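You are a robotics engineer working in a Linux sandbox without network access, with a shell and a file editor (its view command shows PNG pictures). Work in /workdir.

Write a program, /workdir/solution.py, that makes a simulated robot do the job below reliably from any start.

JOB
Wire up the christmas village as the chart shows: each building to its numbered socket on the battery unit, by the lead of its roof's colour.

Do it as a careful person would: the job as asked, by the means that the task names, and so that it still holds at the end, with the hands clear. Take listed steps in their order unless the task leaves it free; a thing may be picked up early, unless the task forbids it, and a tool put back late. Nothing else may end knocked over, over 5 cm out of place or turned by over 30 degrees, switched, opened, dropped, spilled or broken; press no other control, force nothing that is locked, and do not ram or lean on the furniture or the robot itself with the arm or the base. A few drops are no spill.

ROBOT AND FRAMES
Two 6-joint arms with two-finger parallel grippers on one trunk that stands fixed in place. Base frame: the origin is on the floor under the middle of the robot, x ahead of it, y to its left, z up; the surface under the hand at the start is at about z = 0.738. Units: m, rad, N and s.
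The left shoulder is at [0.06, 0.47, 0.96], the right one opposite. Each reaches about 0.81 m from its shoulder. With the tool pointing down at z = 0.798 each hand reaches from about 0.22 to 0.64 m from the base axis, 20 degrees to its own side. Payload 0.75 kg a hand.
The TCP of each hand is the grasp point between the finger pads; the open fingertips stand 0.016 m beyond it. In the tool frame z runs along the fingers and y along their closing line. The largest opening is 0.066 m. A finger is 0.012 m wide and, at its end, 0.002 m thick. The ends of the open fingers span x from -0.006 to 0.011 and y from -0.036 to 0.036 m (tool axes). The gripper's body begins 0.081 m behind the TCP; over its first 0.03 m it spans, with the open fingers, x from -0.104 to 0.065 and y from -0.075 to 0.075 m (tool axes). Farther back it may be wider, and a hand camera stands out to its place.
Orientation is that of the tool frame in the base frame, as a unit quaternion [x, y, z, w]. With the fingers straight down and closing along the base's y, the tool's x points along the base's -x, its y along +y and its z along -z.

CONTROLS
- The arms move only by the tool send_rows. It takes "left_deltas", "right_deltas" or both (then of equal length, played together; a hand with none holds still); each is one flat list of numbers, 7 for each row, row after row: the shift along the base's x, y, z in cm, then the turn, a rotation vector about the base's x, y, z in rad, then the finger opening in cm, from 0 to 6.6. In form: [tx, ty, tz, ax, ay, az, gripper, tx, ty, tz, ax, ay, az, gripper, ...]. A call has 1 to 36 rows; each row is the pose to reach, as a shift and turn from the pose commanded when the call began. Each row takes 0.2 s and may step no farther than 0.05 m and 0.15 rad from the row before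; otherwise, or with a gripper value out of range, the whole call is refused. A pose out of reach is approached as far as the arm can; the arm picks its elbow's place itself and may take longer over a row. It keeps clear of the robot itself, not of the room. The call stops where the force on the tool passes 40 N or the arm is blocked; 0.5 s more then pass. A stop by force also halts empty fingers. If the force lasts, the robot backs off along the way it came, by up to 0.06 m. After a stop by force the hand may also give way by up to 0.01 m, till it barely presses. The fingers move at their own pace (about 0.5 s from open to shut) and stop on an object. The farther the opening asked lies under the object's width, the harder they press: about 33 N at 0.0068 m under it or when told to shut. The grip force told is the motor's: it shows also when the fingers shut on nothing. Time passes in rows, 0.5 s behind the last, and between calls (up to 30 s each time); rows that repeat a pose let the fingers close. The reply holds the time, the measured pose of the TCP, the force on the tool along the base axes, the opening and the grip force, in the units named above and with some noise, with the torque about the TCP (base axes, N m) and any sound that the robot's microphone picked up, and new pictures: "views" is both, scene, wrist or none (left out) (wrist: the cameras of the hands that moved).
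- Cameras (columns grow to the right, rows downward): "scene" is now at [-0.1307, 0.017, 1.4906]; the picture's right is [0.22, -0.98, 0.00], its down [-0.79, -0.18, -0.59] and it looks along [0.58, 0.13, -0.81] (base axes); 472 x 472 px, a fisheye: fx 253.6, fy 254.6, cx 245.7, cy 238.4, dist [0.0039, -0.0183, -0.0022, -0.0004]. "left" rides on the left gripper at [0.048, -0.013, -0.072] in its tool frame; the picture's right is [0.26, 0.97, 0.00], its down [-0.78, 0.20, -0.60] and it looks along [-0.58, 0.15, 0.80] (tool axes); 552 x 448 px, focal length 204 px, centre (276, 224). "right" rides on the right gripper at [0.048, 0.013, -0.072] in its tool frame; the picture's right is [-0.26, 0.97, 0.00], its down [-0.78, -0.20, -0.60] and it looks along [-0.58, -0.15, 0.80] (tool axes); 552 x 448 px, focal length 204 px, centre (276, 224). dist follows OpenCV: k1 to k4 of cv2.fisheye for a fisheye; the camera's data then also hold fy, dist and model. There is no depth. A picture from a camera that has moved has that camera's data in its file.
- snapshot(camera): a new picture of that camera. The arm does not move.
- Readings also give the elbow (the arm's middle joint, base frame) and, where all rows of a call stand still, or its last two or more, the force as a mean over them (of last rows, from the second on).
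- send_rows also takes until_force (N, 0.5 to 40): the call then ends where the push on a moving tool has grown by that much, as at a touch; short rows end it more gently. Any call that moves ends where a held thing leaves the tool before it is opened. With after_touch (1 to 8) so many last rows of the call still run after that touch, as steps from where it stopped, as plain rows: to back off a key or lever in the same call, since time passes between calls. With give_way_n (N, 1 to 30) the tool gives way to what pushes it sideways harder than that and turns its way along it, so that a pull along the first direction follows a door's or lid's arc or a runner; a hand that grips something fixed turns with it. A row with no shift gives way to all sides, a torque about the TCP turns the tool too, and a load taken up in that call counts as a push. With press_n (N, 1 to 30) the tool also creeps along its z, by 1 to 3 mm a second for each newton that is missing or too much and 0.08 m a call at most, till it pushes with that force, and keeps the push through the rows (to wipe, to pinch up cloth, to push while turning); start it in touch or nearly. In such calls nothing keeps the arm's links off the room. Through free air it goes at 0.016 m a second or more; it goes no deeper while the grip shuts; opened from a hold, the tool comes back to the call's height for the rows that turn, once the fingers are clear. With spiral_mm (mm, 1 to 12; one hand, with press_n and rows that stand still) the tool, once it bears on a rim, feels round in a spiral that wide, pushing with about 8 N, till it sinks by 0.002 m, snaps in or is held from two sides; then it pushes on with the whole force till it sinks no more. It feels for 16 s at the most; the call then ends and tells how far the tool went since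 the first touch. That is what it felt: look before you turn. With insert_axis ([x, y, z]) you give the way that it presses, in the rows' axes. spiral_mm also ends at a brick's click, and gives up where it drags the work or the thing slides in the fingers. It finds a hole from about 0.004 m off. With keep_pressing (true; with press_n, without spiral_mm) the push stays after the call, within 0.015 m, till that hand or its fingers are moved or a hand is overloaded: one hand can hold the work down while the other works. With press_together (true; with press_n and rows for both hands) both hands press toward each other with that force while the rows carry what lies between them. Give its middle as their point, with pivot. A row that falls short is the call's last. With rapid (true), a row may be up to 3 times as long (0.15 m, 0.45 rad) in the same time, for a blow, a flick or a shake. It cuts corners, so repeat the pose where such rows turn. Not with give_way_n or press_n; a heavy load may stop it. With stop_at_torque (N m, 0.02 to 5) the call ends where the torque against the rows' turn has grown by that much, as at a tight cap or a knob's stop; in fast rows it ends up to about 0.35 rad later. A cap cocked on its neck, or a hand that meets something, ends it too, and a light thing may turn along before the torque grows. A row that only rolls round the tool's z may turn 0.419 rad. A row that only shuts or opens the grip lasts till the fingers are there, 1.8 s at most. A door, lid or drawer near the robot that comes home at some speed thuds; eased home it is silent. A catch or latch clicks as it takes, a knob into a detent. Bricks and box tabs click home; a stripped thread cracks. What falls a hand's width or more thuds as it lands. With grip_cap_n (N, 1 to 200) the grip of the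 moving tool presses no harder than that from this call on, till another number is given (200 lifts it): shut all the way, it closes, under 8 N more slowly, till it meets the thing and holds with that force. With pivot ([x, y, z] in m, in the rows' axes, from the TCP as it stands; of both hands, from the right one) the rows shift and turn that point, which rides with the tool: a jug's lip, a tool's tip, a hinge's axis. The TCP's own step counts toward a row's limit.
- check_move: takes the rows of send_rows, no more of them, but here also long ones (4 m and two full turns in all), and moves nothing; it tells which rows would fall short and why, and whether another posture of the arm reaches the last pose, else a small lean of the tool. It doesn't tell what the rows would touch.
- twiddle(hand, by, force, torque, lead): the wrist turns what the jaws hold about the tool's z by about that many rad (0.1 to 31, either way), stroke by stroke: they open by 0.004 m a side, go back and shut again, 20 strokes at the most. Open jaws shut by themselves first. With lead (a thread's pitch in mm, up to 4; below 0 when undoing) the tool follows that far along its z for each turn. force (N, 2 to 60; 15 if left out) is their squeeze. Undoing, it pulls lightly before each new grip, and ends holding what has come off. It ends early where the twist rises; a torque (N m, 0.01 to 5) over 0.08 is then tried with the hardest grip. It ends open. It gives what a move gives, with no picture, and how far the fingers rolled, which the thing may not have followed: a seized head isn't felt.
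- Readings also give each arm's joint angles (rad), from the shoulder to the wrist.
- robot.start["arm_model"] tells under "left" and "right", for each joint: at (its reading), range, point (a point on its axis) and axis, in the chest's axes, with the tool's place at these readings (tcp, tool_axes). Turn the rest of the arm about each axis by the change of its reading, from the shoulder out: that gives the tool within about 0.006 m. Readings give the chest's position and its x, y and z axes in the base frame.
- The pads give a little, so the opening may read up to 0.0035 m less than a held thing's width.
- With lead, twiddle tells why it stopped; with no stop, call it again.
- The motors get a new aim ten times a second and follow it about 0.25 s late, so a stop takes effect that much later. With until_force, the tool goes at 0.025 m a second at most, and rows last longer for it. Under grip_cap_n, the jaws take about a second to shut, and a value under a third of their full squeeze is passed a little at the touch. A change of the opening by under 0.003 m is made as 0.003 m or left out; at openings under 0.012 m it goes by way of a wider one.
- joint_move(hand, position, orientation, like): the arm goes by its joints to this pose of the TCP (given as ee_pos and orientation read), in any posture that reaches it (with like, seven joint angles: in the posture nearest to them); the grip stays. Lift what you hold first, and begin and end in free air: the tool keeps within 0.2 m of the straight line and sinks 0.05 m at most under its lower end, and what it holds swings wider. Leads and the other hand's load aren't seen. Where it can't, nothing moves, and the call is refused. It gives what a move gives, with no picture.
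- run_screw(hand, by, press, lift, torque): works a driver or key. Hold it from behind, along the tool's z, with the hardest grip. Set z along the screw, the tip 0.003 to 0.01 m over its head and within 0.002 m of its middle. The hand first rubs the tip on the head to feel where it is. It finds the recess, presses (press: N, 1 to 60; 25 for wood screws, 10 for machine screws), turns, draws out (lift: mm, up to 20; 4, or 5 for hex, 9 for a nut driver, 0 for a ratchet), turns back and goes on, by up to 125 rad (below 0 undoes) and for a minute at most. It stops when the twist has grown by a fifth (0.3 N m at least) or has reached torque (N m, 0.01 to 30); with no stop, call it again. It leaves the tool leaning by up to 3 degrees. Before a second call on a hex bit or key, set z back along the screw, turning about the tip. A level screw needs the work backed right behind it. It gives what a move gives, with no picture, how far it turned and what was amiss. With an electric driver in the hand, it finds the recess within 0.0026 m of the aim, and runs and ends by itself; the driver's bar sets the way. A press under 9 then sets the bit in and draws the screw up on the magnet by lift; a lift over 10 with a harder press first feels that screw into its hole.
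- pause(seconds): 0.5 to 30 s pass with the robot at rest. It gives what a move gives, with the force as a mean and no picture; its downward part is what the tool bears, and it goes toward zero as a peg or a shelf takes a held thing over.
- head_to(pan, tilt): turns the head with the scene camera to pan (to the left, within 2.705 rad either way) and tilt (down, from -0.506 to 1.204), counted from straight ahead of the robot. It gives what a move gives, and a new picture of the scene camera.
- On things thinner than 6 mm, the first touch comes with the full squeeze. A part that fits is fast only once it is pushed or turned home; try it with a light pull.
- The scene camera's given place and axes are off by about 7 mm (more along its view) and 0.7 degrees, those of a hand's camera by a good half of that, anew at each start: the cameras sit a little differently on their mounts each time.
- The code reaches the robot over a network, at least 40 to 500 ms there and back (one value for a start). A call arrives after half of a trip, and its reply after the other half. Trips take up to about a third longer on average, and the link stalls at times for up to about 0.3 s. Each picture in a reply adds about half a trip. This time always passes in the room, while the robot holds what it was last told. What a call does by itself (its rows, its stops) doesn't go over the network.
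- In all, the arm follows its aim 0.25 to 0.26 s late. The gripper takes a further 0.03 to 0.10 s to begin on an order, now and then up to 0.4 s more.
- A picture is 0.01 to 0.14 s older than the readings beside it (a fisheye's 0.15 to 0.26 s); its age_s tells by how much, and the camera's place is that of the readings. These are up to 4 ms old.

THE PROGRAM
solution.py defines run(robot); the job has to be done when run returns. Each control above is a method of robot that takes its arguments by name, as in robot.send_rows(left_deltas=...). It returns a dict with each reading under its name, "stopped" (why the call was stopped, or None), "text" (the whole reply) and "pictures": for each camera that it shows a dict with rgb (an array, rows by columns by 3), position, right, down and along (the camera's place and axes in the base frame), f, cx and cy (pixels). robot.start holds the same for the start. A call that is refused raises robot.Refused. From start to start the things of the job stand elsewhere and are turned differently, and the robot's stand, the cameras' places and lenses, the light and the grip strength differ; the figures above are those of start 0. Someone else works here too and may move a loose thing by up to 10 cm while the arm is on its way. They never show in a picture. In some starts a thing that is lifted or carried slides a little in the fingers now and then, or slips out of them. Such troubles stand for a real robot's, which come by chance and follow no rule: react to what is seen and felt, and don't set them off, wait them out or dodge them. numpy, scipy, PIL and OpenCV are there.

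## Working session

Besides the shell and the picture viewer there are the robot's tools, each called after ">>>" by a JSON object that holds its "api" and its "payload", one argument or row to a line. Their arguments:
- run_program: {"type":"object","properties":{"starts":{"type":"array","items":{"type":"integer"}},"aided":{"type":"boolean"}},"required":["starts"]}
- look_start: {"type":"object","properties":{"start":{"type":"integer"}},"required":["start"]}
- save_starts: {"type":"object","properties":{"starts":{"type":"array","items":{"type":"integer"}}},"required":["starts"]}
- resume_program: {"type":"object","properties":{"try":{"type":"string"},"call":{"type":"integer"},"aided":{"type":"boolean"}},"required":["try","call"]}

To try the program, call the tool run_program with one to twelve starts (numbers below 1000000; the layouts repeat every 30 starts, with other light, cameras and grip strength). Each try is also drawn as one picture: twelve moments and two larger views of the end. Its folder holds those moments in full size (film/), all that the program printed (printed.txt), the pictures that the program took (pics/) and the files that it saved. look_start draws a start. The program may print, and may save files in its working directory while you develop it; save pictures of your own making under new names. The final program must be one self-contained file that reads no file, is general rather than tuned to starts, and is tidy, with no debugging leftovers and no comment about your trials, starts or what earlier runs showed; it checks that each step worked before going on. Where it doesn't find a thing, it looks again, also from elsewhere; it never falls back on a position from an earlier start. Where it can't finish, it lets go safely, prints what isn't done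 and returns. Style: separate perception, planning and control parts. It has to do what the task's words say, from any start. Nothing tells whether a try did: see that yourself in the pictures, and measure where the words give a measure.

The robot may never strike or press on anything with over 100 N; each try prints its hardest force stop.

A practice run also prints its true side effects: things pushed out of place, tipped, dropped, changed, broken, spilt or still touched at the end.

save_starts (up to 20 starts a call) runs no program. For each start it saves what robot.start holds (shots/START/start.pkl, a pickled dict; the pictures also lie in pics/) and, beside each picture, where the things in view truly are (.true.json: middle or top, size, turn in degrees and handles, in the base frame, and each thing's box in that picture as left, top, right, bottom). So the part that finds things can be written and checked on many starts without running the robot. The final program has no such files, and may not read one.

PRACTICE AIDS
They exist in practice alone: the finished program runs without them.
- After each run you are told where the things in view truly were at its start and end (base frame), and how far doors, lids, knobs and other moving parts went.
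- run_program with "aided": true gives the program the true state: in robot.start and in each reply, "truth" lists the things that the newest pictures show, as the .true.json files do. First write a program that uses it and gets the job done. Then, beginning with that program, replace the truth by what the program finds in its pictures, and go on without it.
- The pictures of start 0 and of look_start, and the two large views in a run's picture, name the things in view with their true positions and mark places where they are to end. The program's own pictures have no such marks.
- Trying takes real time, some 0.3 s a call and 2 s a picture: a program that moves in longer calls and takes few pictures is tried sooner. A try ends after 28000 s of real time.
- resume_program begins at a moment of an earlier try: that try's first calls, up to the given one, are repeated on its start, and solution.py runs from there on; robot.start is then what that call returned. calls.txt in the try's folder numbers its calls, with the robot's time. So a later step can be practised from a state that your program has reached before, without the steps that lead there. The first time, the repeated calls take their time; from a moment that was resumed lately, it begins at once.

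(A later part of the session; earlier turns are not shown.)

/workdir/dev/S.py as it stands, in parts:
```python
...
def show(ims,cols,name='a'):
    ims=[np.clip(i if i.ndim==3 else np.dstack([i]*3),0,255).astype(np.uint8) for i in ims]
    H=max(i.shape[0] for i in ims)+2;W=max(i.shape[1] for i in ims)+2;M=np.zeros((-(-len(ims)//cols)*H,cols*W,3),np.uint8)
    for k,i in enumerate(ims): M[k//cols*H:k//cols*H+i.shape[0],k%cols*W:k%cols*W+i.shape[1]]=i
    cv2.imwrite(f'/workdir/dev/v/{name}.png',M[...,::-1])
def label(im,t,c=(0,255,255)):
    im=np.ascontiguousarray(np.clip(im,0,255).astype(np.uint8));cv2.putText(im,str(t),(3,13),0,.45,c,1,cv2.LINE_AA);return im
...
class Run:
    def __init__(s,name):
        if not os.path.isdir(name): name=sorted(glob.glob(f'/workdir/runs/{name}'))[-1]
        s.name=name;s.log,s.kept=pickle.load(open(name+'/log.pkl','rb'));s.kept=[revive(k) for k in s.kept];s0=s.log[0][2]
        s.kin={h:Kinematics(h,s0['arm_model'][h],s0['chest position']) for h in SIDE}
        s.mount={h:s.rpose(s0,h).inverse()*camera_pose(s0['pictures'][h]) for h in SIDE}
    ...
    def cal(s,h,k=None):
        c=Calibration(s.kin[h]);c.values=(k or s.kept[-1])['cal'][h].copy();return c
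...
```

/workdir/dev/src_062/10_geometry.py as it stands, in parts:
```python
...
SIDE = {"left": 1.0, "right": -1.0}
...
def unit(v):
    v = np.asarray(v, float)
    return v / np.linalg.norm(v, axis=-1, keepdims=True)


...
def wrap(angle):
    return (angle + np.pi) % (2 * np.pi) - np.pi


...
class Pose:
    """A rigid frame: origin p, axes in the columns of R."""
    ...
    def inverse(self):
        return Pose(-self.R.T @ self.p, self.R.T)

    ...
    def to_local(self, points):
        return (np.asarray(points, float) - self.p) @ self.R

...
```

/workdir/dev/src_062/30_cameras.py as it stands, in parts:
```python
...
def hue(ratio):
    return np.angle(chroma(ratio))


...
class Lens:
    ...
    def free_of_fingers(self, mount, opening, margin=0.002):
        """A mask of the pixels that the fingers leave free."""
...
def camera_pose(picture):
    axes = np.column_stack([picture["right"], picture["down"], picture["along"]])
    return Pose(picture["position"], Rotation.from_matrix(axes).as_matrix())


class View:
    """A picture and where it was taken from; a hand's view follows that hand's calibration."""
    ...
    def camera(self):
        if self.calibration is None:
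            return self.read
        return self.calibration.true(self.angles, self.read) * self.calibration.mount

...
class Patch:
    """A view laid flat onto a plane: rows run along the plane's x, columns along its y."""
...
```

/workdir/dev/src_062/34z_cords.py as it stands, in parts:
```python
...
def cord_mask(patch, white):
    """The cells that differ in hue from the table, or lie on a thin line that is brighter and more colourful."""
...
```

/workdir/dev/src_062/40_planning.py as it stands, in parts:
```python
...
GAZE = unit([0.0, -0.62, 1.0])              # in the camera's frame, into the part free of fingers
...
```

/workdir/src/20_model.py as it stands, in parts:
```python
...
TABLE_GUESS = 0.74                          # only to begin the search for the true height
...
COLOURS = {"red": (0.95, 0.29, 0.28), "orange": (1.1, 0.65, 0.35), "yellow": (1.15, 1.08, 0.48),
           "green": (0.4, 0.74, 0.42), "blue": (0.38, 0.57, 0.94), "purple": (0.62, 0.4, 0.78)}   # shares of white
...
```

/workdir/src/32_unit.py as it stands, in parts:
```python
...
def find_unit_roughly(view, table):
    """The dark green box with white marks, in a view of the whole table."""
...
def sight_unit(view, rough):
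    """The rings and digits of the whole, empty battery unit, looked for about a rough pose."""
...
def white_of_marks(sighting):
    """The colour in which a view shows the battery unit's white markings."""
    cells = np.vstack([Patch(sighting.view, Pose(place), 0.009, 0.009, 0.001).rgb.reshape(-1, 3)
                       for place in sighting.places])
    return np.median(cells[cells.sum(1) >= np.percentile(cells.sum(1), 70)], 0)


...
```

View /workdir/dev/v/a.png

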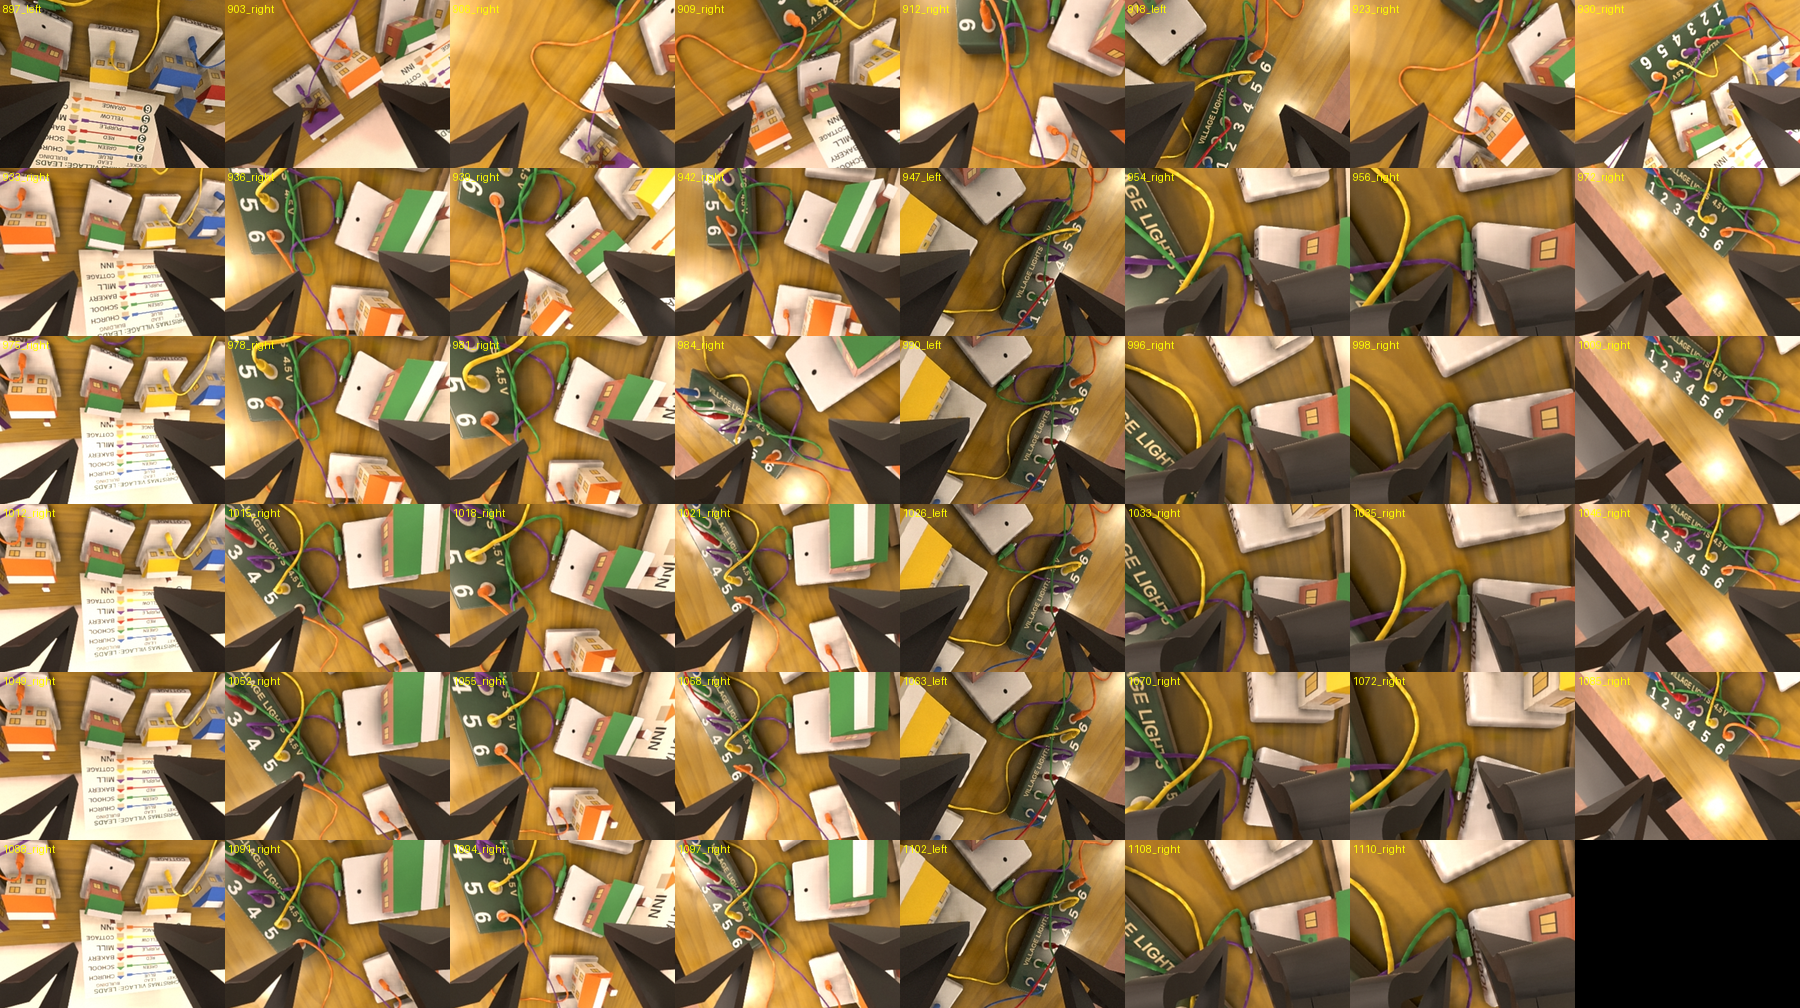

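```bash
cd /workdir/dev; cat S.py; cat tail.py; cat ed.py; ls ../runs/*/log.pkl | sed 's/..\/runs\///; s/\/log.pkl//' | tr '\n' ' '; df -h /workdir | tail -1
```

```text
"""load src/*.py as one namespace"""
import glob,pickle,json,time,sys,os
for _f in sorted(glob.glob('/workdir/src/*.py')): exec(compile(open(_f).read(),_f,'exec'))
np.set_printoptions(linewidth=200,suppress=True,precision=2)
def show(ims,cols,name='a'):
    ims=[np.clip(i if i.ndim==3 else np.dstack([i]*3),0,255).astype(np.uint8) for i in ims]
    H=max(i.shape[0] for i in ims)+2;W=max(i.shape[1] for i in ims)+2;M=np.zeros((-(-len(ims)//cols)*H,cols*W,3),np.uint8)
    for k,i in enumerate(ims): M[k//cols*H:k//cols*H+i.shape[0],k%cols*W:k%cols*W+i.shape[1]]=i
    cv2.imwrite(f'/workdir/dev/v/{name}.png',M[...,::-1])
def label(im,t,c=(0,255,255)):
    im=np.ascontiguousarray(np.clip(im,0,255).astype(np.uint8));cv2.putText(im,str(t),(3,13),0,.45,c,1,cv2.LINE_AA);return im
def revive(x):
    if isinstance(x,dict):
        d={k:revive(v) for k,v in x.items() if k!='__class__'}
        if '__class__' in x:
            o=object.__new__(globals()[x['__class__']]);o.__dict__.update(d);return o
        return d
    if isinstance(x,(list,tuple)): return type(x)(revive(v) for v in x)
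    return x
class Run:
    def __init__(s,name):
        if not os.path.isdir(name): name=sorted(glob.glob(f'/workdir/runs/{name}'))[-1]
        s.name=name;s.log,s.kept=pickle.load(open(name+'/log.pkl','rb'));s.kept=[revive(k) for k in s.kept];s0=s.log[0][2]
        s.kin={h:Kinematics(h,s0['arm_model'][h],s0['chest position']) for h in SIDE}
        s.mount={h:s.rpose(s0,h).inverse()*camera_pose(s0['pictures'][h]) for h in SIDE}
    def rpose(s,r,h): return Pose(r[h+'_ee_pos'],Rotation.from_quat(r[h+'_orientation']).as_matrix())
    def reply(s,i):
        while 'left_ee_pos' not in s.log[i][2]: i-=1
        return s.log[i][2]
    def cal(s,h,k=None):
        c=Calibration(s.kin[h]);c.values=(k or s.kept[-1])['cal'][h].copy();return c
    def view(s,k,cal=None):
        h=k['hand'];i=k['call']
        while h not in (s.log[i][2].get('pictures') or {}): i-=1
        p=s.log[i][2]['pictures'][h]
        if h=='scene': return View(p)
        r=s.reply(i);c=cal[h] if cal else s.cal(h,k)
        return View(p,c,np.array(r[h+'_joint angles'])[JOINTS],Lens(p).free_of_fingers(s.mount[h]*c.mount,r[h+'_grip_width']))
    def of(s,*kinds): return [k for k in s.kept if k['kind'] in kinds]
    def truth(s,i0=0,i1=None):
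        T={}
        for n,k,r in s.log[i0:i1]:
            for t in r.get('truth') or []:
                if 'plug' in t['name']:
                    L=T.setdefault(t['name'],[]);L[:]=[u for u in L if np.linalg.norm(np.subtract(u['centre'],t['centre']))>.008][-1:]+[t]
                else: T[t['name']]=t
        return T
def db(*kinds):
    L=pickle.load(open('/workdir/dev/lay.pkl','rb'))
    for e in pickle.load(open('/workdir/dev/db.pkl','rb')):
        if e['kind'] in kinds: yield dict(e,view=View(e['pic'],free=e['free']),lay=L[e['s']])
if os.path.exists('/workdir/dev/v/a.png'): os.remove('/workdir/dev/v/a.png')

def plot(series,size=(300,260),title='',xr=None,yr=None,line=True):
    W,H=size;im=np.full((H,W,3),255,np.uint8);cols=[(200,0,0),(0,140,0),(0,0,220),(200,120,0),(150,0,150),(0,150,150),(90,90,90)]
    X=np.concatenate([np.asarray(s[0],float) for s in series]);Y=np.concatenate([np.asarray(s[1],float) for s in series])
    xr=xr or (X.min(),X.max()+1e-9);yr=yr or (Y.min(),Y.max()+1e-9)
    px=lambda x,y:(int(30+(x-xr[0])/(xr[1]-xr[0])*(W-40)),int(H-20-(y-yr[0])/(yr[1]-yr[0])*(H-40)))
    cv2.line(im,px(xr[0],0),px(xr[1],0),(200,200,200));cv2.line(im,px(0,yr[0]),px(0,yr[1]),(200,200,200))
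    for k,(x,y) in enumerate(series):
        P=[px(a,b) for a,b in zip(x,y)]
        for p in P: cv2.circle(im,p,2,cols[k%7],-1)
        if line: cv2.polylines(im,[np.array(P)],False,cols[k%7],1,cv2.LINE_AA)
    for t,p in ((title,(60,12)),(f'{yr[1]:.3g}',(0,24)),(f'{yr[0]:.3g}',(0,H-24)),(f'{xr[0]:.3g}',(25,H-5)),(f'{xr[1]:.3g}',(W-40,H-5))): cv2.putText(im,t,p,0,.4,(0,0,0),1,cv2.LINE_AA)
    return im
def views(kinds,pat='*'):
    for f in sorted(glob.glob(f'/workdir/dev/set/{pat}.pkl')):
        for e in pickle.load(open(f,'rb')):
            if e['kind'] in kinds:
                c=Calibration(e['kin']);c.values=e['cal'][e['hand']];c.white=e['white']
                e['view']=View(e['pic'],c,e['angles'],Lens(e['pic']).free_of_fingers(e['mount']*c.mount,e['grip']));e['id']=f"{e['run'][1:3]}/{e['run'][9:]} {e['call']}";yield e


# ---- development wrapper ----
import pickle, time, traceback
np.set_printoptions(linewidth=200, suppress=True, precision=4)
cv2.setNumThreads(1)
_LOG, _KEPT, _OUT = [], [], open("notes.txt", "w")
_JOB = []


def NOTE(*a):
    r = _LOG[-1][2]
    print(f"[{len(_LOG) - 1} {r.get('time_s')}]", *a, file=_OUT, flush=True)


def KEEP(kind, view=None, **more):
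    job = _JOB[0]
    hand = [h for h, a in job.arms.items() if view is not None and a.calibration is view.calibration]
    _KEPT.append(dict(kind=kind, call=len(_LOG) - 1, hand=hand[0] if hand else "scene",
                      cal={h: a.calibration.values.copy() for h, a in job.arms.items()}, village=_plain(job.village), **_plain(more)))


def _plain(x):
    if isinstance(x, dict):
    if isinstance(x, set):
    if isinstance(x, (list, tuple)):
        return type(x)(_plain(v) for v in x)
    if type(x).__name__ in ("View", "Arm", "Patch"):
        return None
    if hasattr(x, "__dict__") and not isinstance(x, np.ndarray):
        return {"__class__": type(x).__name__, **_plain(vars(x))}
    return x


class _Spy:
    def __init__(self, robot):
        self._robot, self.start, self.Refused = robot, robot.start, robot.Refused
        _LOG.append(("start", {}, robot.start))

    def __getattr__(self, name):
        def call(**k):
            r = getattr(self._robot, name)(**k)
            _LOG.append((name, k, r))
            if _JOB:
                r["_aim"] = {h: (a.aim.p, a.aim.R) for h, a in _JOB[0].arms.items()}
            return r
        return call


_run, _init = run, Job.__init__


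def _spy_init(self, robot):
    _init(self, robot)
    _JOB.append(self)


Job.__init__ = _spy_init
Setback.__init__ = lambda self, text: (NOTE("raised", text), Exception.__init__(self, text))[1]


def run(robot):
    t0, c0 = time.time(), time.process_time()
    try:
        _run(_Spy(robot))
    except Exception:
        NOTE("CRASH", traceback.format_exc())
        print("CRASH", traceback.format_exc()[-120:])
    finally:
        NOTE("real", round(time.time() - t0), "cpu", round(time.process_time() - c0))
        pickle.dump((_LOG, _KEPT), open("log.pkl", "wb"))


import json
_RNG = np.random.default_rng()


def _json(**k):
    return json.dumps(k)


def _tilt(hand):
    r = hand.arm.reply
    return [(t["tilt"], *np.round((t["centre"] - hand.village.buildings[hand.held.colour].p) * 1e3).tolist()) if hand.arm.pose.p[0] > hand.village.unit.p[0] + .05 else t["tilt"] for t in r.get("truth") or [] if hand.held and t["name"] == hand.held.colour + " plug" and np.linalg.norm(t["centre"] - hand.arm.pose.p) < .04]
def sub(f,old,new,n=1):
    f='/workdir/'+(f if '.' in f else 'src/'+f+'.py');s=open(f).read();assert s.count(old)>=1,(f,old);assert n!=1 or s.count(old)==1,('many',f,old);open(f,'w').write(s.replace(old,new))
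def between(f,a,b,new):
    f='/workdir/'+(f if '.' in f else 'src/'+f+'.py');s=open(f).read();i=s.index(a);j=s.index(b,i+1) if b else len(s);open(f,'w').write(s[:i]+new+s[j:])
004_start0 006_start0 007_start0 008_start0 009_start0 010_start0 011_start0 012_start0 012_start1 013_start1 014_start0 014_start10 014_start11 014_start12 014_start2 014_start3 014_start4 014_start5 014_start6 014_start7 014_start8 014_start9 016_start0 016_start14 016_start15 016_start16 016_start23 016_start26 018_start0 020_start0 020_start5 020_start6 020_start8 023_start33 025_start43 026_start43 028_start58 029_start58 030_start58 031_start55 033_start79 034_start79 035_start79 036_start79 038_start77 039_start79 040_start77 042_start90 043_start91 044_start79 045_start91 046_start90 048_start105 052_start105 052_start194 053_start105 054_start105 055_start103 055_start105 055_start154 055_start194 056_start103 056_start105 056_start107 056_start81 058_start224 058_start254 059_start254 060_start254 061_start221 061_start229 061_start284 061_start314 /dev/vda        252G  8.3G   73G  11% /
```

```bash
cd /workdir/src; cat 30_cameras.py | sed -n '1,209p'
```

```text
# ----------------------------------------------------------------------------
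# Perception: pictures and calibration
# ----------------------------------------------------------------------------

def tone(ratio):
    """Colours, given in shares of white, on a scale on which light and shade count for little."""
    level = np.log(ratio + 0.07)
    return level - 0.55 * level.mean(-1, keepdims=True)


def chroma(ratio):
    """Colours as complex numbers: the angle is the hue, the size the vividness."""
    ratio = np.asarray(ratio)
    return ratio @ np.exp(2j * np.pi / 3 * np.arange(3)) / (ratio.max(-1) + 0.07)


def hue(ratio):
    return np.angle(chroma(ratio))


def tint(ratio):
    """Colours on a scale on which hue counts most, and gloss hardly at all."""
    wheel = chroma(ratio)
    wheel = 2 * wheel / np.maximum(abs(wheel), 0.3)
    return np.stack([wheel.real, wheel.imag, 0.6 * np.log(ratio.max(-1) + 0.07)], -1).astype(np.float32)


def colour_name(ratio):
    """The lead colour that is nearest in hue to a colour, given in shares of white."""
    return min(COLOURS, key=lambda name: abs(wrap(hue(ratio) - hue(COLOURS[name]))))


def coloured(ratio, name):
    """Which of these colours, given in shares of white, are of a lead's colour."""
    return ((abs(wrap(hue(ratio) - hue(COLOURS[name]))) < np.radians(25 if name in ("green", "purple") else 12))
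            & (np.ptp(ratio, axis=-1) > 0.5 * np.ptp(COLOURS[name])))


class Calibration:
    """How far an arm's joints and its camera's mount are off from what is read."""
    SPREAD = np.array([0.03, 0.015, 0.015, 0.06, 0.06, 0.06] + [0.004] * 3 + [0.007] * 3)

    def __init__(self, kinematics):
        self.kinematics = kinematics
        self.values = np.zeros(12)
        self.white = np.full(3, 200.0)

    @property
    def offsets(self):
        return self.values[:6]

    @property
    def mount(self):
        return Pose(self.values[6:9], turn(self.values[9:]))

    def true(self, angles, read):
        """Where a frame on the hand is that is read so at these joint readings."""
        forward = self.kinematics.forward
        return forward(angles + self.offsets) * forward(angles).inverse() * read


class Lens:
    def __init__(self, picture):
        self.size = np.array(picture["rgb"].shape[1::-1])
        self.focal = np.array([picture["f"], picture.get("fy", picture["f"])])
        self.centre = np.array([picture["cx"], picture["cy"]]) - 0.5
        self.fisheye = picture["dist"] if picture.get("model") == "fisheye" else None

    def pixels(self, local):
        if self.fisheye is None:
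            return self.centre + self.focal * local[..., :2] / np.maximum(local[..., 2:], 1e-3)
        off = np.maximum(np.linalg.norm(local[..., :2], axis=-1, keepdims=True), 1e-9)
        angle = np.arctan2(off, local[..., 2:])
        bent = angle * np.polyval([*self.fisheye[::-1], 1], angle**2)
        return self.centre + self.focal * local[..., :2] * bent / off

    def free_of_fingers(self, mount, opening, margin=0.002):
        """A mask of the pixels that the fingers leave free."""
        mask = np.ones(self.size[::-1], np.uint8)
        for side in (1, -1):
            sections = finger_sections(opening, side) + margin * np.array([1, -1, 1, -side, side])
            for k in range(len(sections) - 1):
                local = mount.to_local(outline_points(sections[k:k + 2], 0.01))
                pixels = self.pixels(local[local[:, 2] > 0.003])
                cv2.fillConvexPoly(mask, cv2.convexHull(pixels.astype(np.int32)), 0)
        return mask


def camera_pose(picture):
    axes = np.column_stack([picture["right"], picture["down"], picture["along"]])
    return Pose(picture["position"], Rotation.from_matrix(axes).as_matrix())


class View:
    """A picture and where it was taken from; a hand's view follows that hand's calibration."""

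    def __init__(self, picture, calibration=None, angles=None, free=None):
        self.picture, self.rgb = picture, picture["rgb"].astype(np.float32)
        self.lens = Lens(picture)
        self.read = camera_pose(picture)
        self.calibration, self.angles = calibration, angles
        self.free = np.ones(self.rgb.shape[:2], np.uint8) if free is None else free

    @property
    def camera(self):
        if self.calibration is None:
            return self.read
        return self.calibration.true(self.angles, self.read) * self.calibration.mount

    @property
    def white(self):
        return self.calibration.white

    @cached_property
    def tint(self):
        return tint(self.rgb / self.white)

    @cached_property
    def vividness(self):
        return abs(chroma(self.rgb / self.white)).astype(np.float32)

    def shows(self, points):
        columns, rows = np.moveaxis(np.clip(self.pixels(points) + 1.5, 0, self.lens.size + 1).astype(int), -1, 0)
        return np.pad(self.free, 1)[rows, columns] > 0

    def pixels(self, points):
        return self.lens.pixels(self.camera.to_local(points))


def sample(image, pixels, border=cv2.BORDER_REPLICATE):
    """The image's values at a two-dimensional array of pixels."""
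    return cv2.remap(image, np.clip(pixels, -9, 9999).astype(np.float32), None, cv2.INTER_LINEAR, borderMode=border)


class Patch:
    """A view laid flat onto a plane: rows run along the plane's x, columns along its y."""

    def __init__(self, view, plane, half_x, half_y, cell):
        self.plane, self.cell = plane, cell
        self.middle = np.round(np.array([half_x, half_y]) / cell).astype(int)
        self.points = self.place(np.moveaxis(np.indices(2 * self.middle + 1), 0, -1))
        pixels = view.pixels(self.points)
        self.rgb = sample(view.rgb, pixels)
        self.seen = sample(view.free, pixels, cv2.BORDER_CONSTANT) > 0

    def place(self, cells):
        return self.plane.p + (np.asarray(cells) - self.middle) * self.cell @ self.plane.R[:, :2].T

    def stencil(self, radius, yaw=0.0):
        """The x and y of a square of cells about its middle, in axes turned by yaw."""
        n = int(np.ceil(radius / self.cell))
        x, y = np.mgrid[-n:n + 1, -n:n + 1] * self.cell
        return x * np.cos(yaw) + y * np.sin(yaw), y * np.cos(yaw) - x * np.sin(yaw)


def likeness(image, pattern):
    """The normalised correlation of a pattern with an image, at each of the image's cells."""
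    padded = np.pad(image, [(n // 2, n // 2) for n in pattern.shape], mode="edge")
    return cv2.matchTemplate(padded.astype(np.float32), pattern.astype(np.float32), cv2.TM_CCOEFF_NORMED)


def mean_over(image, shape):
    """The image's mean over a shape that is laid on each cell."""
    return cv2.filter2D(image.astype(np.float32), -1, (shape / shape.sum()).astype(np.float32),
                        borderType=cv2.BORDER_REPLICATE)


def peaks(score, least, apart):
    """The cells of the local maxima, best first."""
    highest = cv2.dilate(score, np.ones((2 * apart + 1,) * 2, np.uint8))
    cells = np.argwhere((score >= highest) & (score > least))
    return cells[np.argsort(-score[tuple(cells.T)])]


@dataclass
class Sighting:
    """Where a view shows some named marks that lie at one height over the table."""
    view: View
    names: list
    height: float
    places: np.ndarray

    def __post_init__(self):
        self.pixels = self.view.pixels(self.places)


def adjust(sightings, table):
    """Fit calibrations, table height and marks to all sightings; the calibrations are updated.

    Returns the table's height and the marks' places by name.
    """
    calibrations = list(dict.fromkeys(s.view.calibration for s in sightings))
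    marks = {name: np.r_[place[:2], s.height] for s in sightings for name, place in zip(s.names, s.places)}
    rows = [[list(marks).index(name) for name in s.names] for s in sightings]
    first, count = np.array(list(marks.values())), 12 * len(calibrations)

    def apply(x):
        for calibration, values in zip(calibrations, x[:count].reshape(-1, 12)):
            calibration.values = values * Calibration.SPREAD
        return first + np.c_[x[count + 1:].reshape(-1, 2) * 0.01, np.full(len(first), table + x[count] * 0.01)]

    def misfits(x):
        places = apply(x)
        return [(s.view.pixels(places[row]) - s.pixels).ravel() for s, row in zip(sightings, rows)]

    start = np.concatenate([c.values / Calibration.SPREAD for c in calibrations] + [np.zeros(1 + 2 * len(first))])
    best = least_squares(lambda x: np.concatenate(misfits(x) + [x[:count + 1]]), start,
                         loss="soft_l1", f_scale=1.0, xtol=1e-5, ftol=1e-5).x
    return table + best[count] * 0.01, dict(zip(marks, apply(best)))
```

```bash
cd /workdir/dev; cat > start_scene.py <<'E'
import glob,sys,cv2,numpy as np
ims=[]
for r in sys.argv[1:]:
  for d in sorted(glob.glob(f'/workdir/runs/{r}')):
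    f=sorted(glob.glob(d+'/pics/00[5-9]_scene.png'))[-1]
    im=cv2.resize(cv2.imread(f)[165:275,90:390],None,fx=2,fy=2,interpolation=cv2.INTER_CUBIC);cv2.putText(im,d[-12:],(3,14),0,.5,(0,255,255));ims.append(im)
while len(ims)%3: ims.append(ims[0]*0)
cv2.imwrite('v/a.png',np.vstack([np.hstack(ims[i:i+3]) for i in range(0,len(ims),3)]))
E
python start_scene.py 064_start236 064_start251 064_start260 064_start233 064_start259 057_start229; ls set | wc -l; ls set | tr '\n' ' '; ls ../runs | wc -l
```

```text
0
218ls: cannot access 'set': No such file or directory
ls: cannot access 'set': No such file or directory
```

View /workdir/dev/v/a.png

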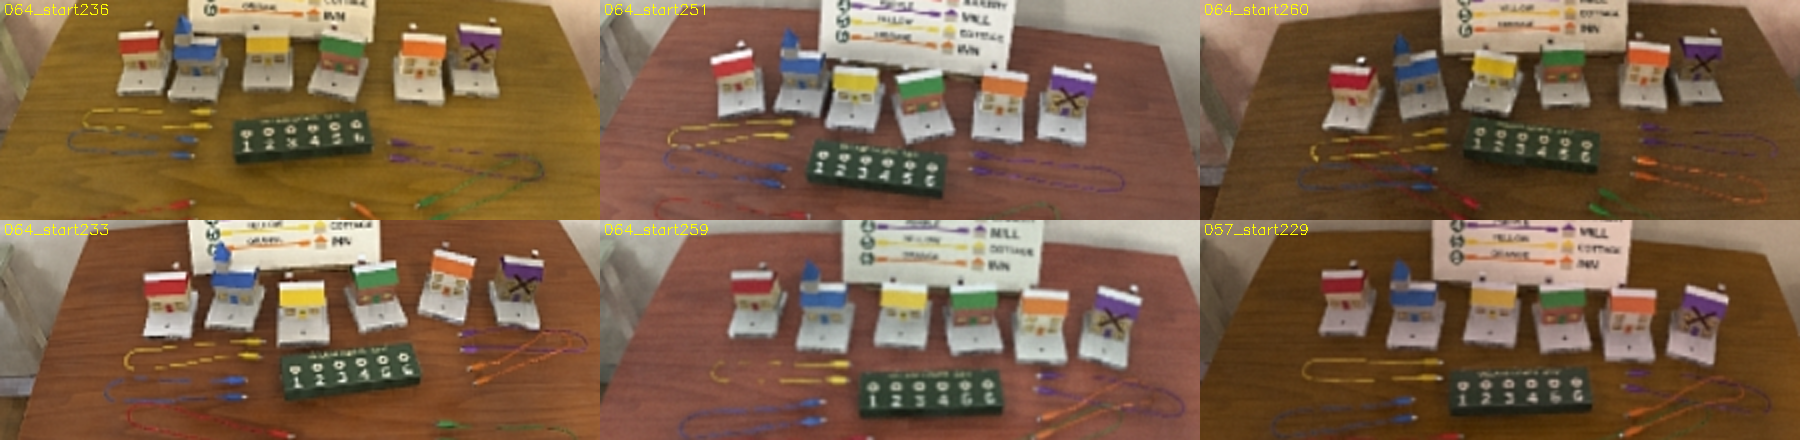

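```bash
cd /workdir/dev; cat > lay30.py <<'E'
from S import *
from PIL import Image
def load(f):
    j=json.load(open(f[:-4]+'.json'));j['rgb']=np.array(Image.open(f).convert('RGB'));return j
if __name__=='__main__':
  ims=[]
  for L in range(30):
    ds=[d for d in sorted(glob.glob('/workdir/runs/0[4-6]*_start*')) if int(d.split('start')[-1])%30==L and glob.glob(d+'/pics/00[5-9]_scene.png')]
    best=None
    for d in ds[-4:]:
        f=sorted(glob.glob(d+'/pics/00[5-9]_scene.png'))[-1]
        v=View(load(f));p=Patch(v,Pose([.41,0,.745]),.17,.54,.0024).rgb[::-1,::-1]
        sc=cv2.Laplacian(p.mean(-1),cv2.CV_32F).std()
        if best is None or sc>best[0]: best=(sc,p*min(1.7,130/p.mean()))
    ims.append(label(best[1],L))
  show(ims,4)
E
python lay30.py
```

```text
(no output)
```

View /workdir/dev/v/a.png

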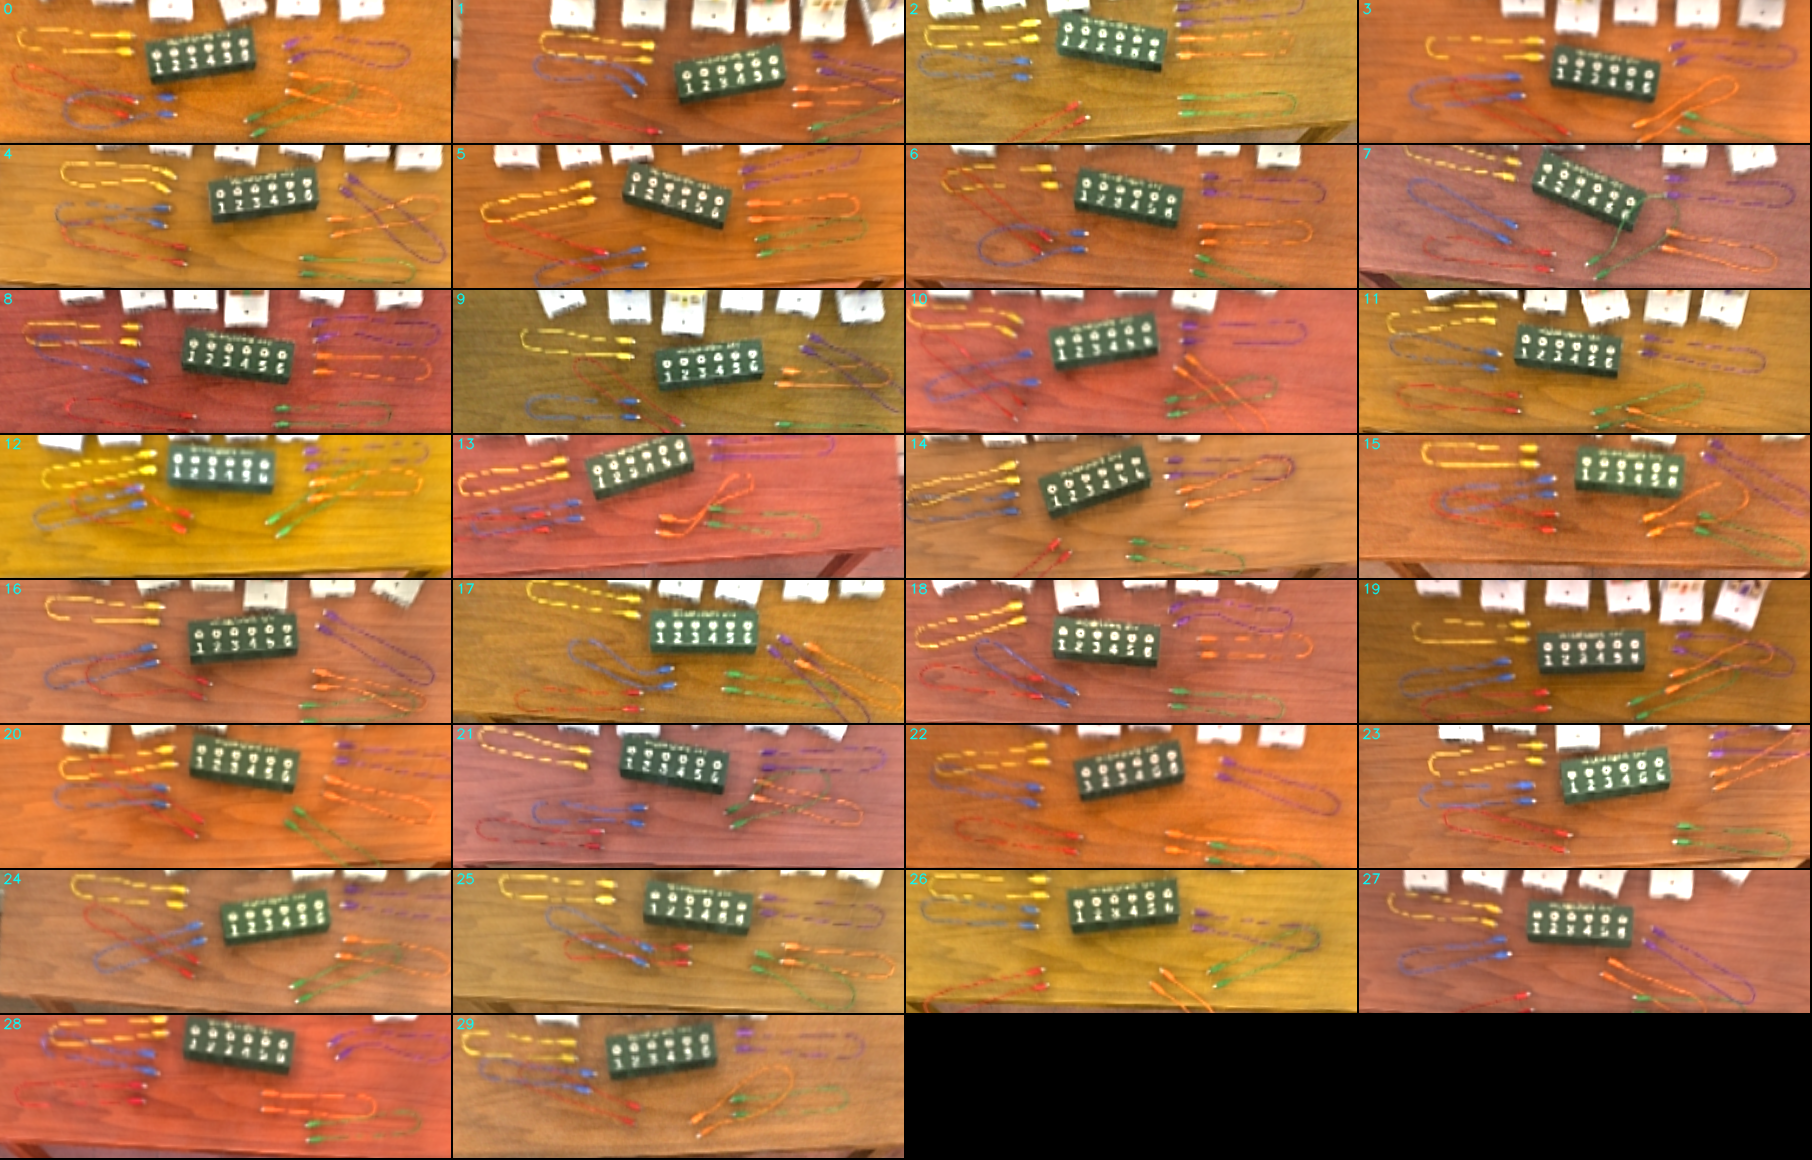

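```bash
cd /workdir/dev; cat cast.py | head -30; cat ../runs/064_start251/pics/152_right.json; grep -n "def white_of_marks" -A12 ../src/32_unit.py; sed -n '1,40p' ../src/33_buildings.py | grep -n white; for d in ../runs/0[4-6]*; do echo -n "$(basename $d):$(ls $d/pics 2>/dev/null| wc -l) "; done
```

```text
"""scene-camera unit finding under simulated casts"""
from S import *
from PIL import Image
L=pickle.load(open('lay.pkl','rb'))
CASTS={'none':(1,1,1),'warm':(1.25,.84,.6),'cold':(.68,1,1.3),'green':(.78,1.1,.8),'pink':(1.15,.8,1.15)}
res={c:[] for c in CASTS};seen=set()
for r in sorted(glob.glob('/workdir/runs/*')):
    s=int(r.split('start')[-1]);fs=sorted(glob.glob(r+'/pics/*scene.png'))
    if len(fs)<3 or s in seen or not fs[2].split('/')[-1].startswith('00') and not fs[2].split('/')[-1].startswith('01'): continue
    seen.add(s);pic=json.load(open(fs[2][:-3]+'json'));pic=pic.get('camera',pic);rgb=np.array(Image.open(fs[2]).convert('RGB'));ref=None
    for c,g in CASTS.items():
        p={k:(np.array(v) if isinstance(v,list) else v) for k,v in pic.items()};p['rgb']=np.clip(rgb*np.array(g),0,255).astype(np.uint8)
        u=find_unit_roughly(View(p),TABLE_GUESS)
        if c=='none': ref=REF[s] if 'REF' in globals() and s in REF else u
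        res[c].append((s,'none' if u is None else 'ok' if np.linalg.norm(u.p-ref.p)<.03 and abs(u.yaw-ref.yaw)<.15 else 'WRONG',None if u is None else u.p))
if os.path.exists('/tmp/ref.pkl'):
    old=pickle.load(open('/tmp/ref.pkl','rb'));print('max change without cast',max(np.linalg.norm(a[2]-b[2]) for a,b in zip(old,res['none'])))
else: pickle.dump(res['none'],open('/tmp/ref.pkl','wb'))
for c in CASTS: print(c,dict(Counter(x[1] for x in res[c])))
{"position": [0.4205, -0.1977, 0.9865], "right": [0.8304, 0.5102, 0.2241], "down": [0.4084, -0.8308, 0.3781], "along": [0.3791, -0.2225, -0.8982], "f": 203.6, "cx": 276.0, "cy": 224.0, "age_s": 0.032}73:def white_of_marks(sighting):
74-    """The colour in which a view shows the battery unit's white markings."""
75-    cells = np.vstack([Patch(sighting.view, Pose(place), 0.009, 0.009, 0.001).rgb.reshape(-1, 3)
76-                       for place in sighting.places])
77-    return np.median(cells[cells.sum(1) >= np.percentile(cells.sum(1), 70)], 0)
78-
79-
80-def unit_from_marks(marks):
81-    rings = np.array([marks["ring", number] for number in range(1, SOCKETS + 1)])
82-    return Pose.level(rings.mean(0), yaw_of(socket_places()[:, 1] @ rings) - np.pi / 2)
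83-
84-
85-def white_marks(patch, white):
5:def find_holes(patch, white):
6:    """The places of small, round, dark holes in something white, the clearest first."""
9:    pale, bright = (patch.rgb / white).min(-1), (patch.rgb / white).max(-1)
040_start77:0 041_start106:0 041_start113:0 041_start114:0 041_start116:0 041_start119:0 041_start90:0 041_start91:0 041_start93:0 041_start94:0 041_start95:0 041_start96:0 041_start98:0 042_start90:0 043_start91:0 044_start79:0 045_start91:0 046_start90:0 047_start100:0 047_start101:0 047_start102:0 047_start103:0 047_start104:0 047_start105:0 047_start107:0 047_start109:0 047_start110:0 047_start122:0 047_start127:0 047_start99:0 048_start105:0 049_start133:0 049_start135:0 049_start137:0 049_start139:0 049_start141:0 049_start143:0 049_start144:0 049_start146:0 049_start148:0 049_start151:0 049_start154:0 049_start159:0 050_start180:0 050_start182:0 050_start183:0 050_start185:0 050_start186:0 050_start188:0 050_start190:0 050_start194:0 050_start198:0 050_start200:0 050_start205:0 050_start209:0 051_start194:0 052_start105:388 052_start194:346 053_start105:134 054_start105:64 055_start103:366 055_start105:416 055_start154:312 055_start194:348 056_start103:398 056_start105:338 056_start107:308 056_start81:316 057_start214:326 057_start217:304 057_start221:434 057_start222:284 057_start223:340 057_start224:358 057_start225:304 057_start226:346 057_start229:320 057_start232:304 057_start237:286 057_start240:282 058_start224:376 058_start254:374 059_start254:34 060_start254:116 061_start221:308 061_start229:312 061_start284:372 061_start314:354 062_start211:352 062_start212:300 062_start213:284 062_start215:280 062_start216:276 062_start218:278 062_start219:278 062_start220:282 062_start227:282 062_start228:316 062_start230:764 062_start344:324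 063_start230:320 064_start231:292 064_start233:638 064_start234:324 064_start235:292 064_start236:436 064_start238:274 064_start239:280 064_start251:794 064_start255:352 064_start259:300 064_start260:408 064_start374:330 
```

```bash
cd /workdir/dev; cat > F.py <<'E'
"""views from the picture folders of final builds (no calibration)"""
from S import *
from PIL import Image
class Fake:
    mount=Pose(np.zeros(3))
    def __init__(s): s.white=np.full(3,200.)
    def true(s,a,r): return r
_R=pickle.load(open('/workdir/shots/0/start.pkl','rb')) if os.path.exists('/workdir/shots/0/start.pkl') else Run('061_start221').log[0][2]
MOUNT={h:Pose(_R[h+'_ee_pos'],Rotation.from_quat(_R[h+'_orientation']).as_matrix()).inverse()*camera_pose(_R['pictures'][h]) for h in SIDE}
num=lambda f:int(f.split('/')[-1].split('_')[0])
def load(f):
    j={k:(np.array(v) if isinstance(v,list) else v) for k,v in json.load(open(f[:-4]+'.json')).items()};j['rgb']=np.array(Image.open(f).convert('RGB'));return j
class Pics:
    def __init__(s,name):
        s.name=name;s.fs={num(f):f for f in sorted(glob.glob(f'/workdir/runs/{name}/pics/*.png'),key=num)};s.cal={h:Fake() for h in SIDE}
        c=f'/tmp/white_{name}.pkl'
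        if not os.path.exists(c):
            u=find_unit_roughly(View(load(sorted(glob.glob(f'/workdir/runs/{name}/pics/00[5-9]_scene.png'))[-1])),TABLE_GUESS);W={}
            for h in SIDE:
                S=[sight_unit(s.view(n),u) for n in [n for n in s.fs if n>9 and s.hand(n)==h][:6]]
                W[h]=np.median([white_of_marks(x) for x in S if x],0)
            pickle.dump((W,u.p,u.R),open(c,'wb'))
        W,p,R=pickle.load(open(c,'rb'));s.unit=Pose(p,R)
        for h in SIDE: s.cal[h].white=W[h]
    def hand(s,n): return s.fs[n].split('_')[-1][:-4]
    def meta(s,n): return camera_pose(json.load(open(s.fs[n][:-4]+'.json')))
    def view(s,n,opening=.066):
        p=load(s.fs[n]);h=s.hand(n);return View(p,s.cal[h],None,Lens(p).free_of_fingers(MOUNT[h],opening))
    def survey(s):
        ns=[n for n in s.fs if 60<n<190 and s.hand(n)!='scene'];dip={n:np.degrees(np.arcsin(-(s.meta(n).R@GAZE)[2])) for n in ns}
        first=next(n for n in ns if n>120 and s.meta(n).p[2]<.905)
        chart=max(n for n in ns if n<first and dip[n]<48)
        return [n for n in ns if chart<n<first]
def names(): return [os.path.basename(d) for d in sorted(glob.glob('/workdir/runs/0[5-9]*')) if glob.glob(d+'/pics/00[5-9]_scene.png') and len(os.listdir(d+'/pics'))>250]
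E
cat > t1.py <<'E'
from F import *
for r in names():
    try: P=Pics(r);print(r,P.survey())
    except Exception as e: print(r,repr(e))
E
time python t1.py | cut -c1-90 | awk 'NR%4==1'
```

```text
052_start105 [132, 136, 142, 145, 148, 152]
055_start154 [140, 143, 149, 152, 156, 159]
056_start107 [144, 147, 153, 156, 160, 163]
057_start221 [138, 141, 147, 150, 154, 157]
057_start225 [135, 138, 144, 147, 151, 154]
057_start237 [133, 136, 140, 143, 146, 152, 155, 159, 162]
061_start221 [138, 141, 147, 150, 154, 157]
062_start211 [130, 133, 139, 142, 146]
062_start216 [135, 139, 146, 149, 153]
062_start227 [142, 145, 148, 154, 157, 161]
063_start230 [135, 138, 142, 148, 151]
064_start235 [132, 135, 141, 144, 148, 151, 154, 158]
064_start251 [132, 135, 139, 142, 145, 152, 156, 159]
064_start374 [134, 137, 140, 146, 149, 155, 161]
real	0m44.666s
user	0m40.243s
sys	0m2.699s
```

```bash
cd /workdir/dev; cat > t2.py <<'E'
from F import *
def lead_masks(view,table,colours):
    radius=1.2*(view.camera.p[2]-table)
    patch=Patch(view,Pose(np.r_[view.camera.p[:2],table+.004]),radius,radius,.001)
    ratio=patch.rgb/view.white
    cords=cord_mask(patch,view.white)
    off=np.array([abs(wrap(hue(ratio)-hue(COLOURS[c]))) for c in colours])
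    return patch,{c:cords&(off.argmin(0)==i)&(off[i]<.6) for i,c in enumerate(colours)}
def votes(masks,ok):
    disc=cv2.getStructuringElement(cv2.MORPH_ELLIPSE,(15,15));V={}
    for a in masks:
        m=cv2.morphologyEx((masks[a]&ok).astype(np.uint8),cv2.MORPH_OPEN,np.ones((2,2),np.uint8))
        gap=cv2.morphologyEx(cv2.dilate(m,np.ones((3,3),np.uint8)),cv2.MORPH_CLOSE,disc)>cv2.dilate(m,np.ones((3,3),np.uint8))
        for b in masks:
            if b!=a: V[b,a]=gap&masks[b]&ok
    return V
if __name__=='__main__':
  ims=[]
  for r in sys.argv[1:]:
    P=Pics(r)
    for n in P.survey():
        v=P.view(n);cs=['red','blue','yellow'] if P.hand(n)=='left' else ['green','orange','purple']
        p,M=lead_masks(v,.74,cs);loc=P.unit.to_local(p.points);ok=(abs(loc[...,1])>.15)&(loc[...,0]<.07)|(loc[...,0]<-.07)
        V=votes(M,ok);tot={k:int(x.sum()) for k,x in V.items() if x.sum()}
        if not tot: continue
        print(r,n,tot)
        lab=p.rgb*.25
        for c in cs: lab[M[c]]=np.array(COLOURS[c])*200
        anyv=np.any(list(V.values()),0);lab[anyv]=255
        c=np.median(np.argwhere(anyv),0).astype(int);c=np.clip(c,60,len(lab)-61)
        cut=lambda im:cv2.resize(im[c[0]-55:c[0]+55,c[1]-55:c[1]+55],None,fx=2,fy=2,interpolation=cv2.INTER_NEAREST)
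        ims+=[label(cut(p.rgb),r[-3:]+' %d'%n),cut(lab)]
  show(ims,8)
E
python t2.py 064_start251 064_start236 064_start260 064_start259 057_start229 064_start234
```

```text
064_start251 132 {('red', 'yellow'): 1}
064_start251 135 {('red', 'yellow'): 1}
064_start251 139 {('yellow', 'red'): 236, ('red', 'yellow'): 57}
064_start251 156 {('orange', 'green'): 4, ('green', 'orange'): 1}
064_start236 135 {('yellow', 'red'): 1, ('yellow', 'blue'): 20}
064_start236 139 {('yellow', 'red'): 3}
064_start236 145 {('orange', 'green'): 1, ('green', 'purple'): 3, ('orange', 'purple'): 12}
064_start236 148 {('orange', 'green'): 1, ('purple', 'orange'): 20, ('orange', 'purple'): 1}
064_start236 151 {('orange', 'green'): 6, ('purple', 'orange'): 43}
064_start236 155 {('green', 'orange'): 4, ('purple', 'orange'): 1, ('green', 'purple'): 8, ('orange', 'purple'): 14}
064_start260 132 {('blue', 'red'): 18, ('yellow', 'red'): 16, ('red', 'blue'): 2, ('red', 'yellow'): 23}
064_start260 142 {('orange', 'green'): 10, ('orange', 'purple'): 1}
064_start259 136 {('red', 'blue'): 1}
064_start259 139 {('blue', 'red'): 7, ('red', 'blue'): 3, ('red', 'yellow'): 2}
064_start259 145 {('orange', 'green'): 3, ('green', 'orange'): 2, ('purple', 'orange'): 9, ('green', 'purple'): 8, ('orange', 'purple'): 3}
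064_start259 149 {('orange', 'green'): 29, ('green', 'orange'): 86, ('orange', 'purple'): 1}
064_start259 152 {('orange', 'green'): 6}
064_start259 155 {('orange', 'green'): 7, ('green', 'orange'): 136, ('purple', 'orange'): 19}
064_start259 159 {('green', 'orange'): 6, ('purple', 'orange'): 7, ('green', 'purple'): 8, ('orange', 'purple'): 6}
064_start259 163 {('orange', 'green'): 13, ('green', 'orange'): 149, ('orange', 'purple'): 9}
057_start229 147 {('purple', 'orange'): 12, ('orange', 'purple'): 16}
057_start229 151 {('green', 'orange'): 1, ('purple', 'orange'): 130}
057_start229 154 {('orange', 'green'): 3, ('purple', 'orange'): 12, ('green', 'purple'): 6, ('orange', 'purple'): 29}
064_start234 135 {('blue', 'red'): 30, ('red', 'blue'): 48}
064_start234 138 {('blue', 'red'): 6, ('red', 'blue'): 62}
064_start234 144 {('orange', 'green'): 12, ('green', 'orange'): 3}
064_start234 147 {('orange', 'green'): 8, ('green', 'orange'): 45, ('orange', 'purple'): 1}
064_start234 151 {('orange', 'green'): 1, ('orange', 'purple'): 1}
064_start234 154 {('orange', 'green'): 1}
064_start234 157 {('orange', 'green'): 8, ('green', 'orange'): 119, ('orange', 'purple'): 3}
```

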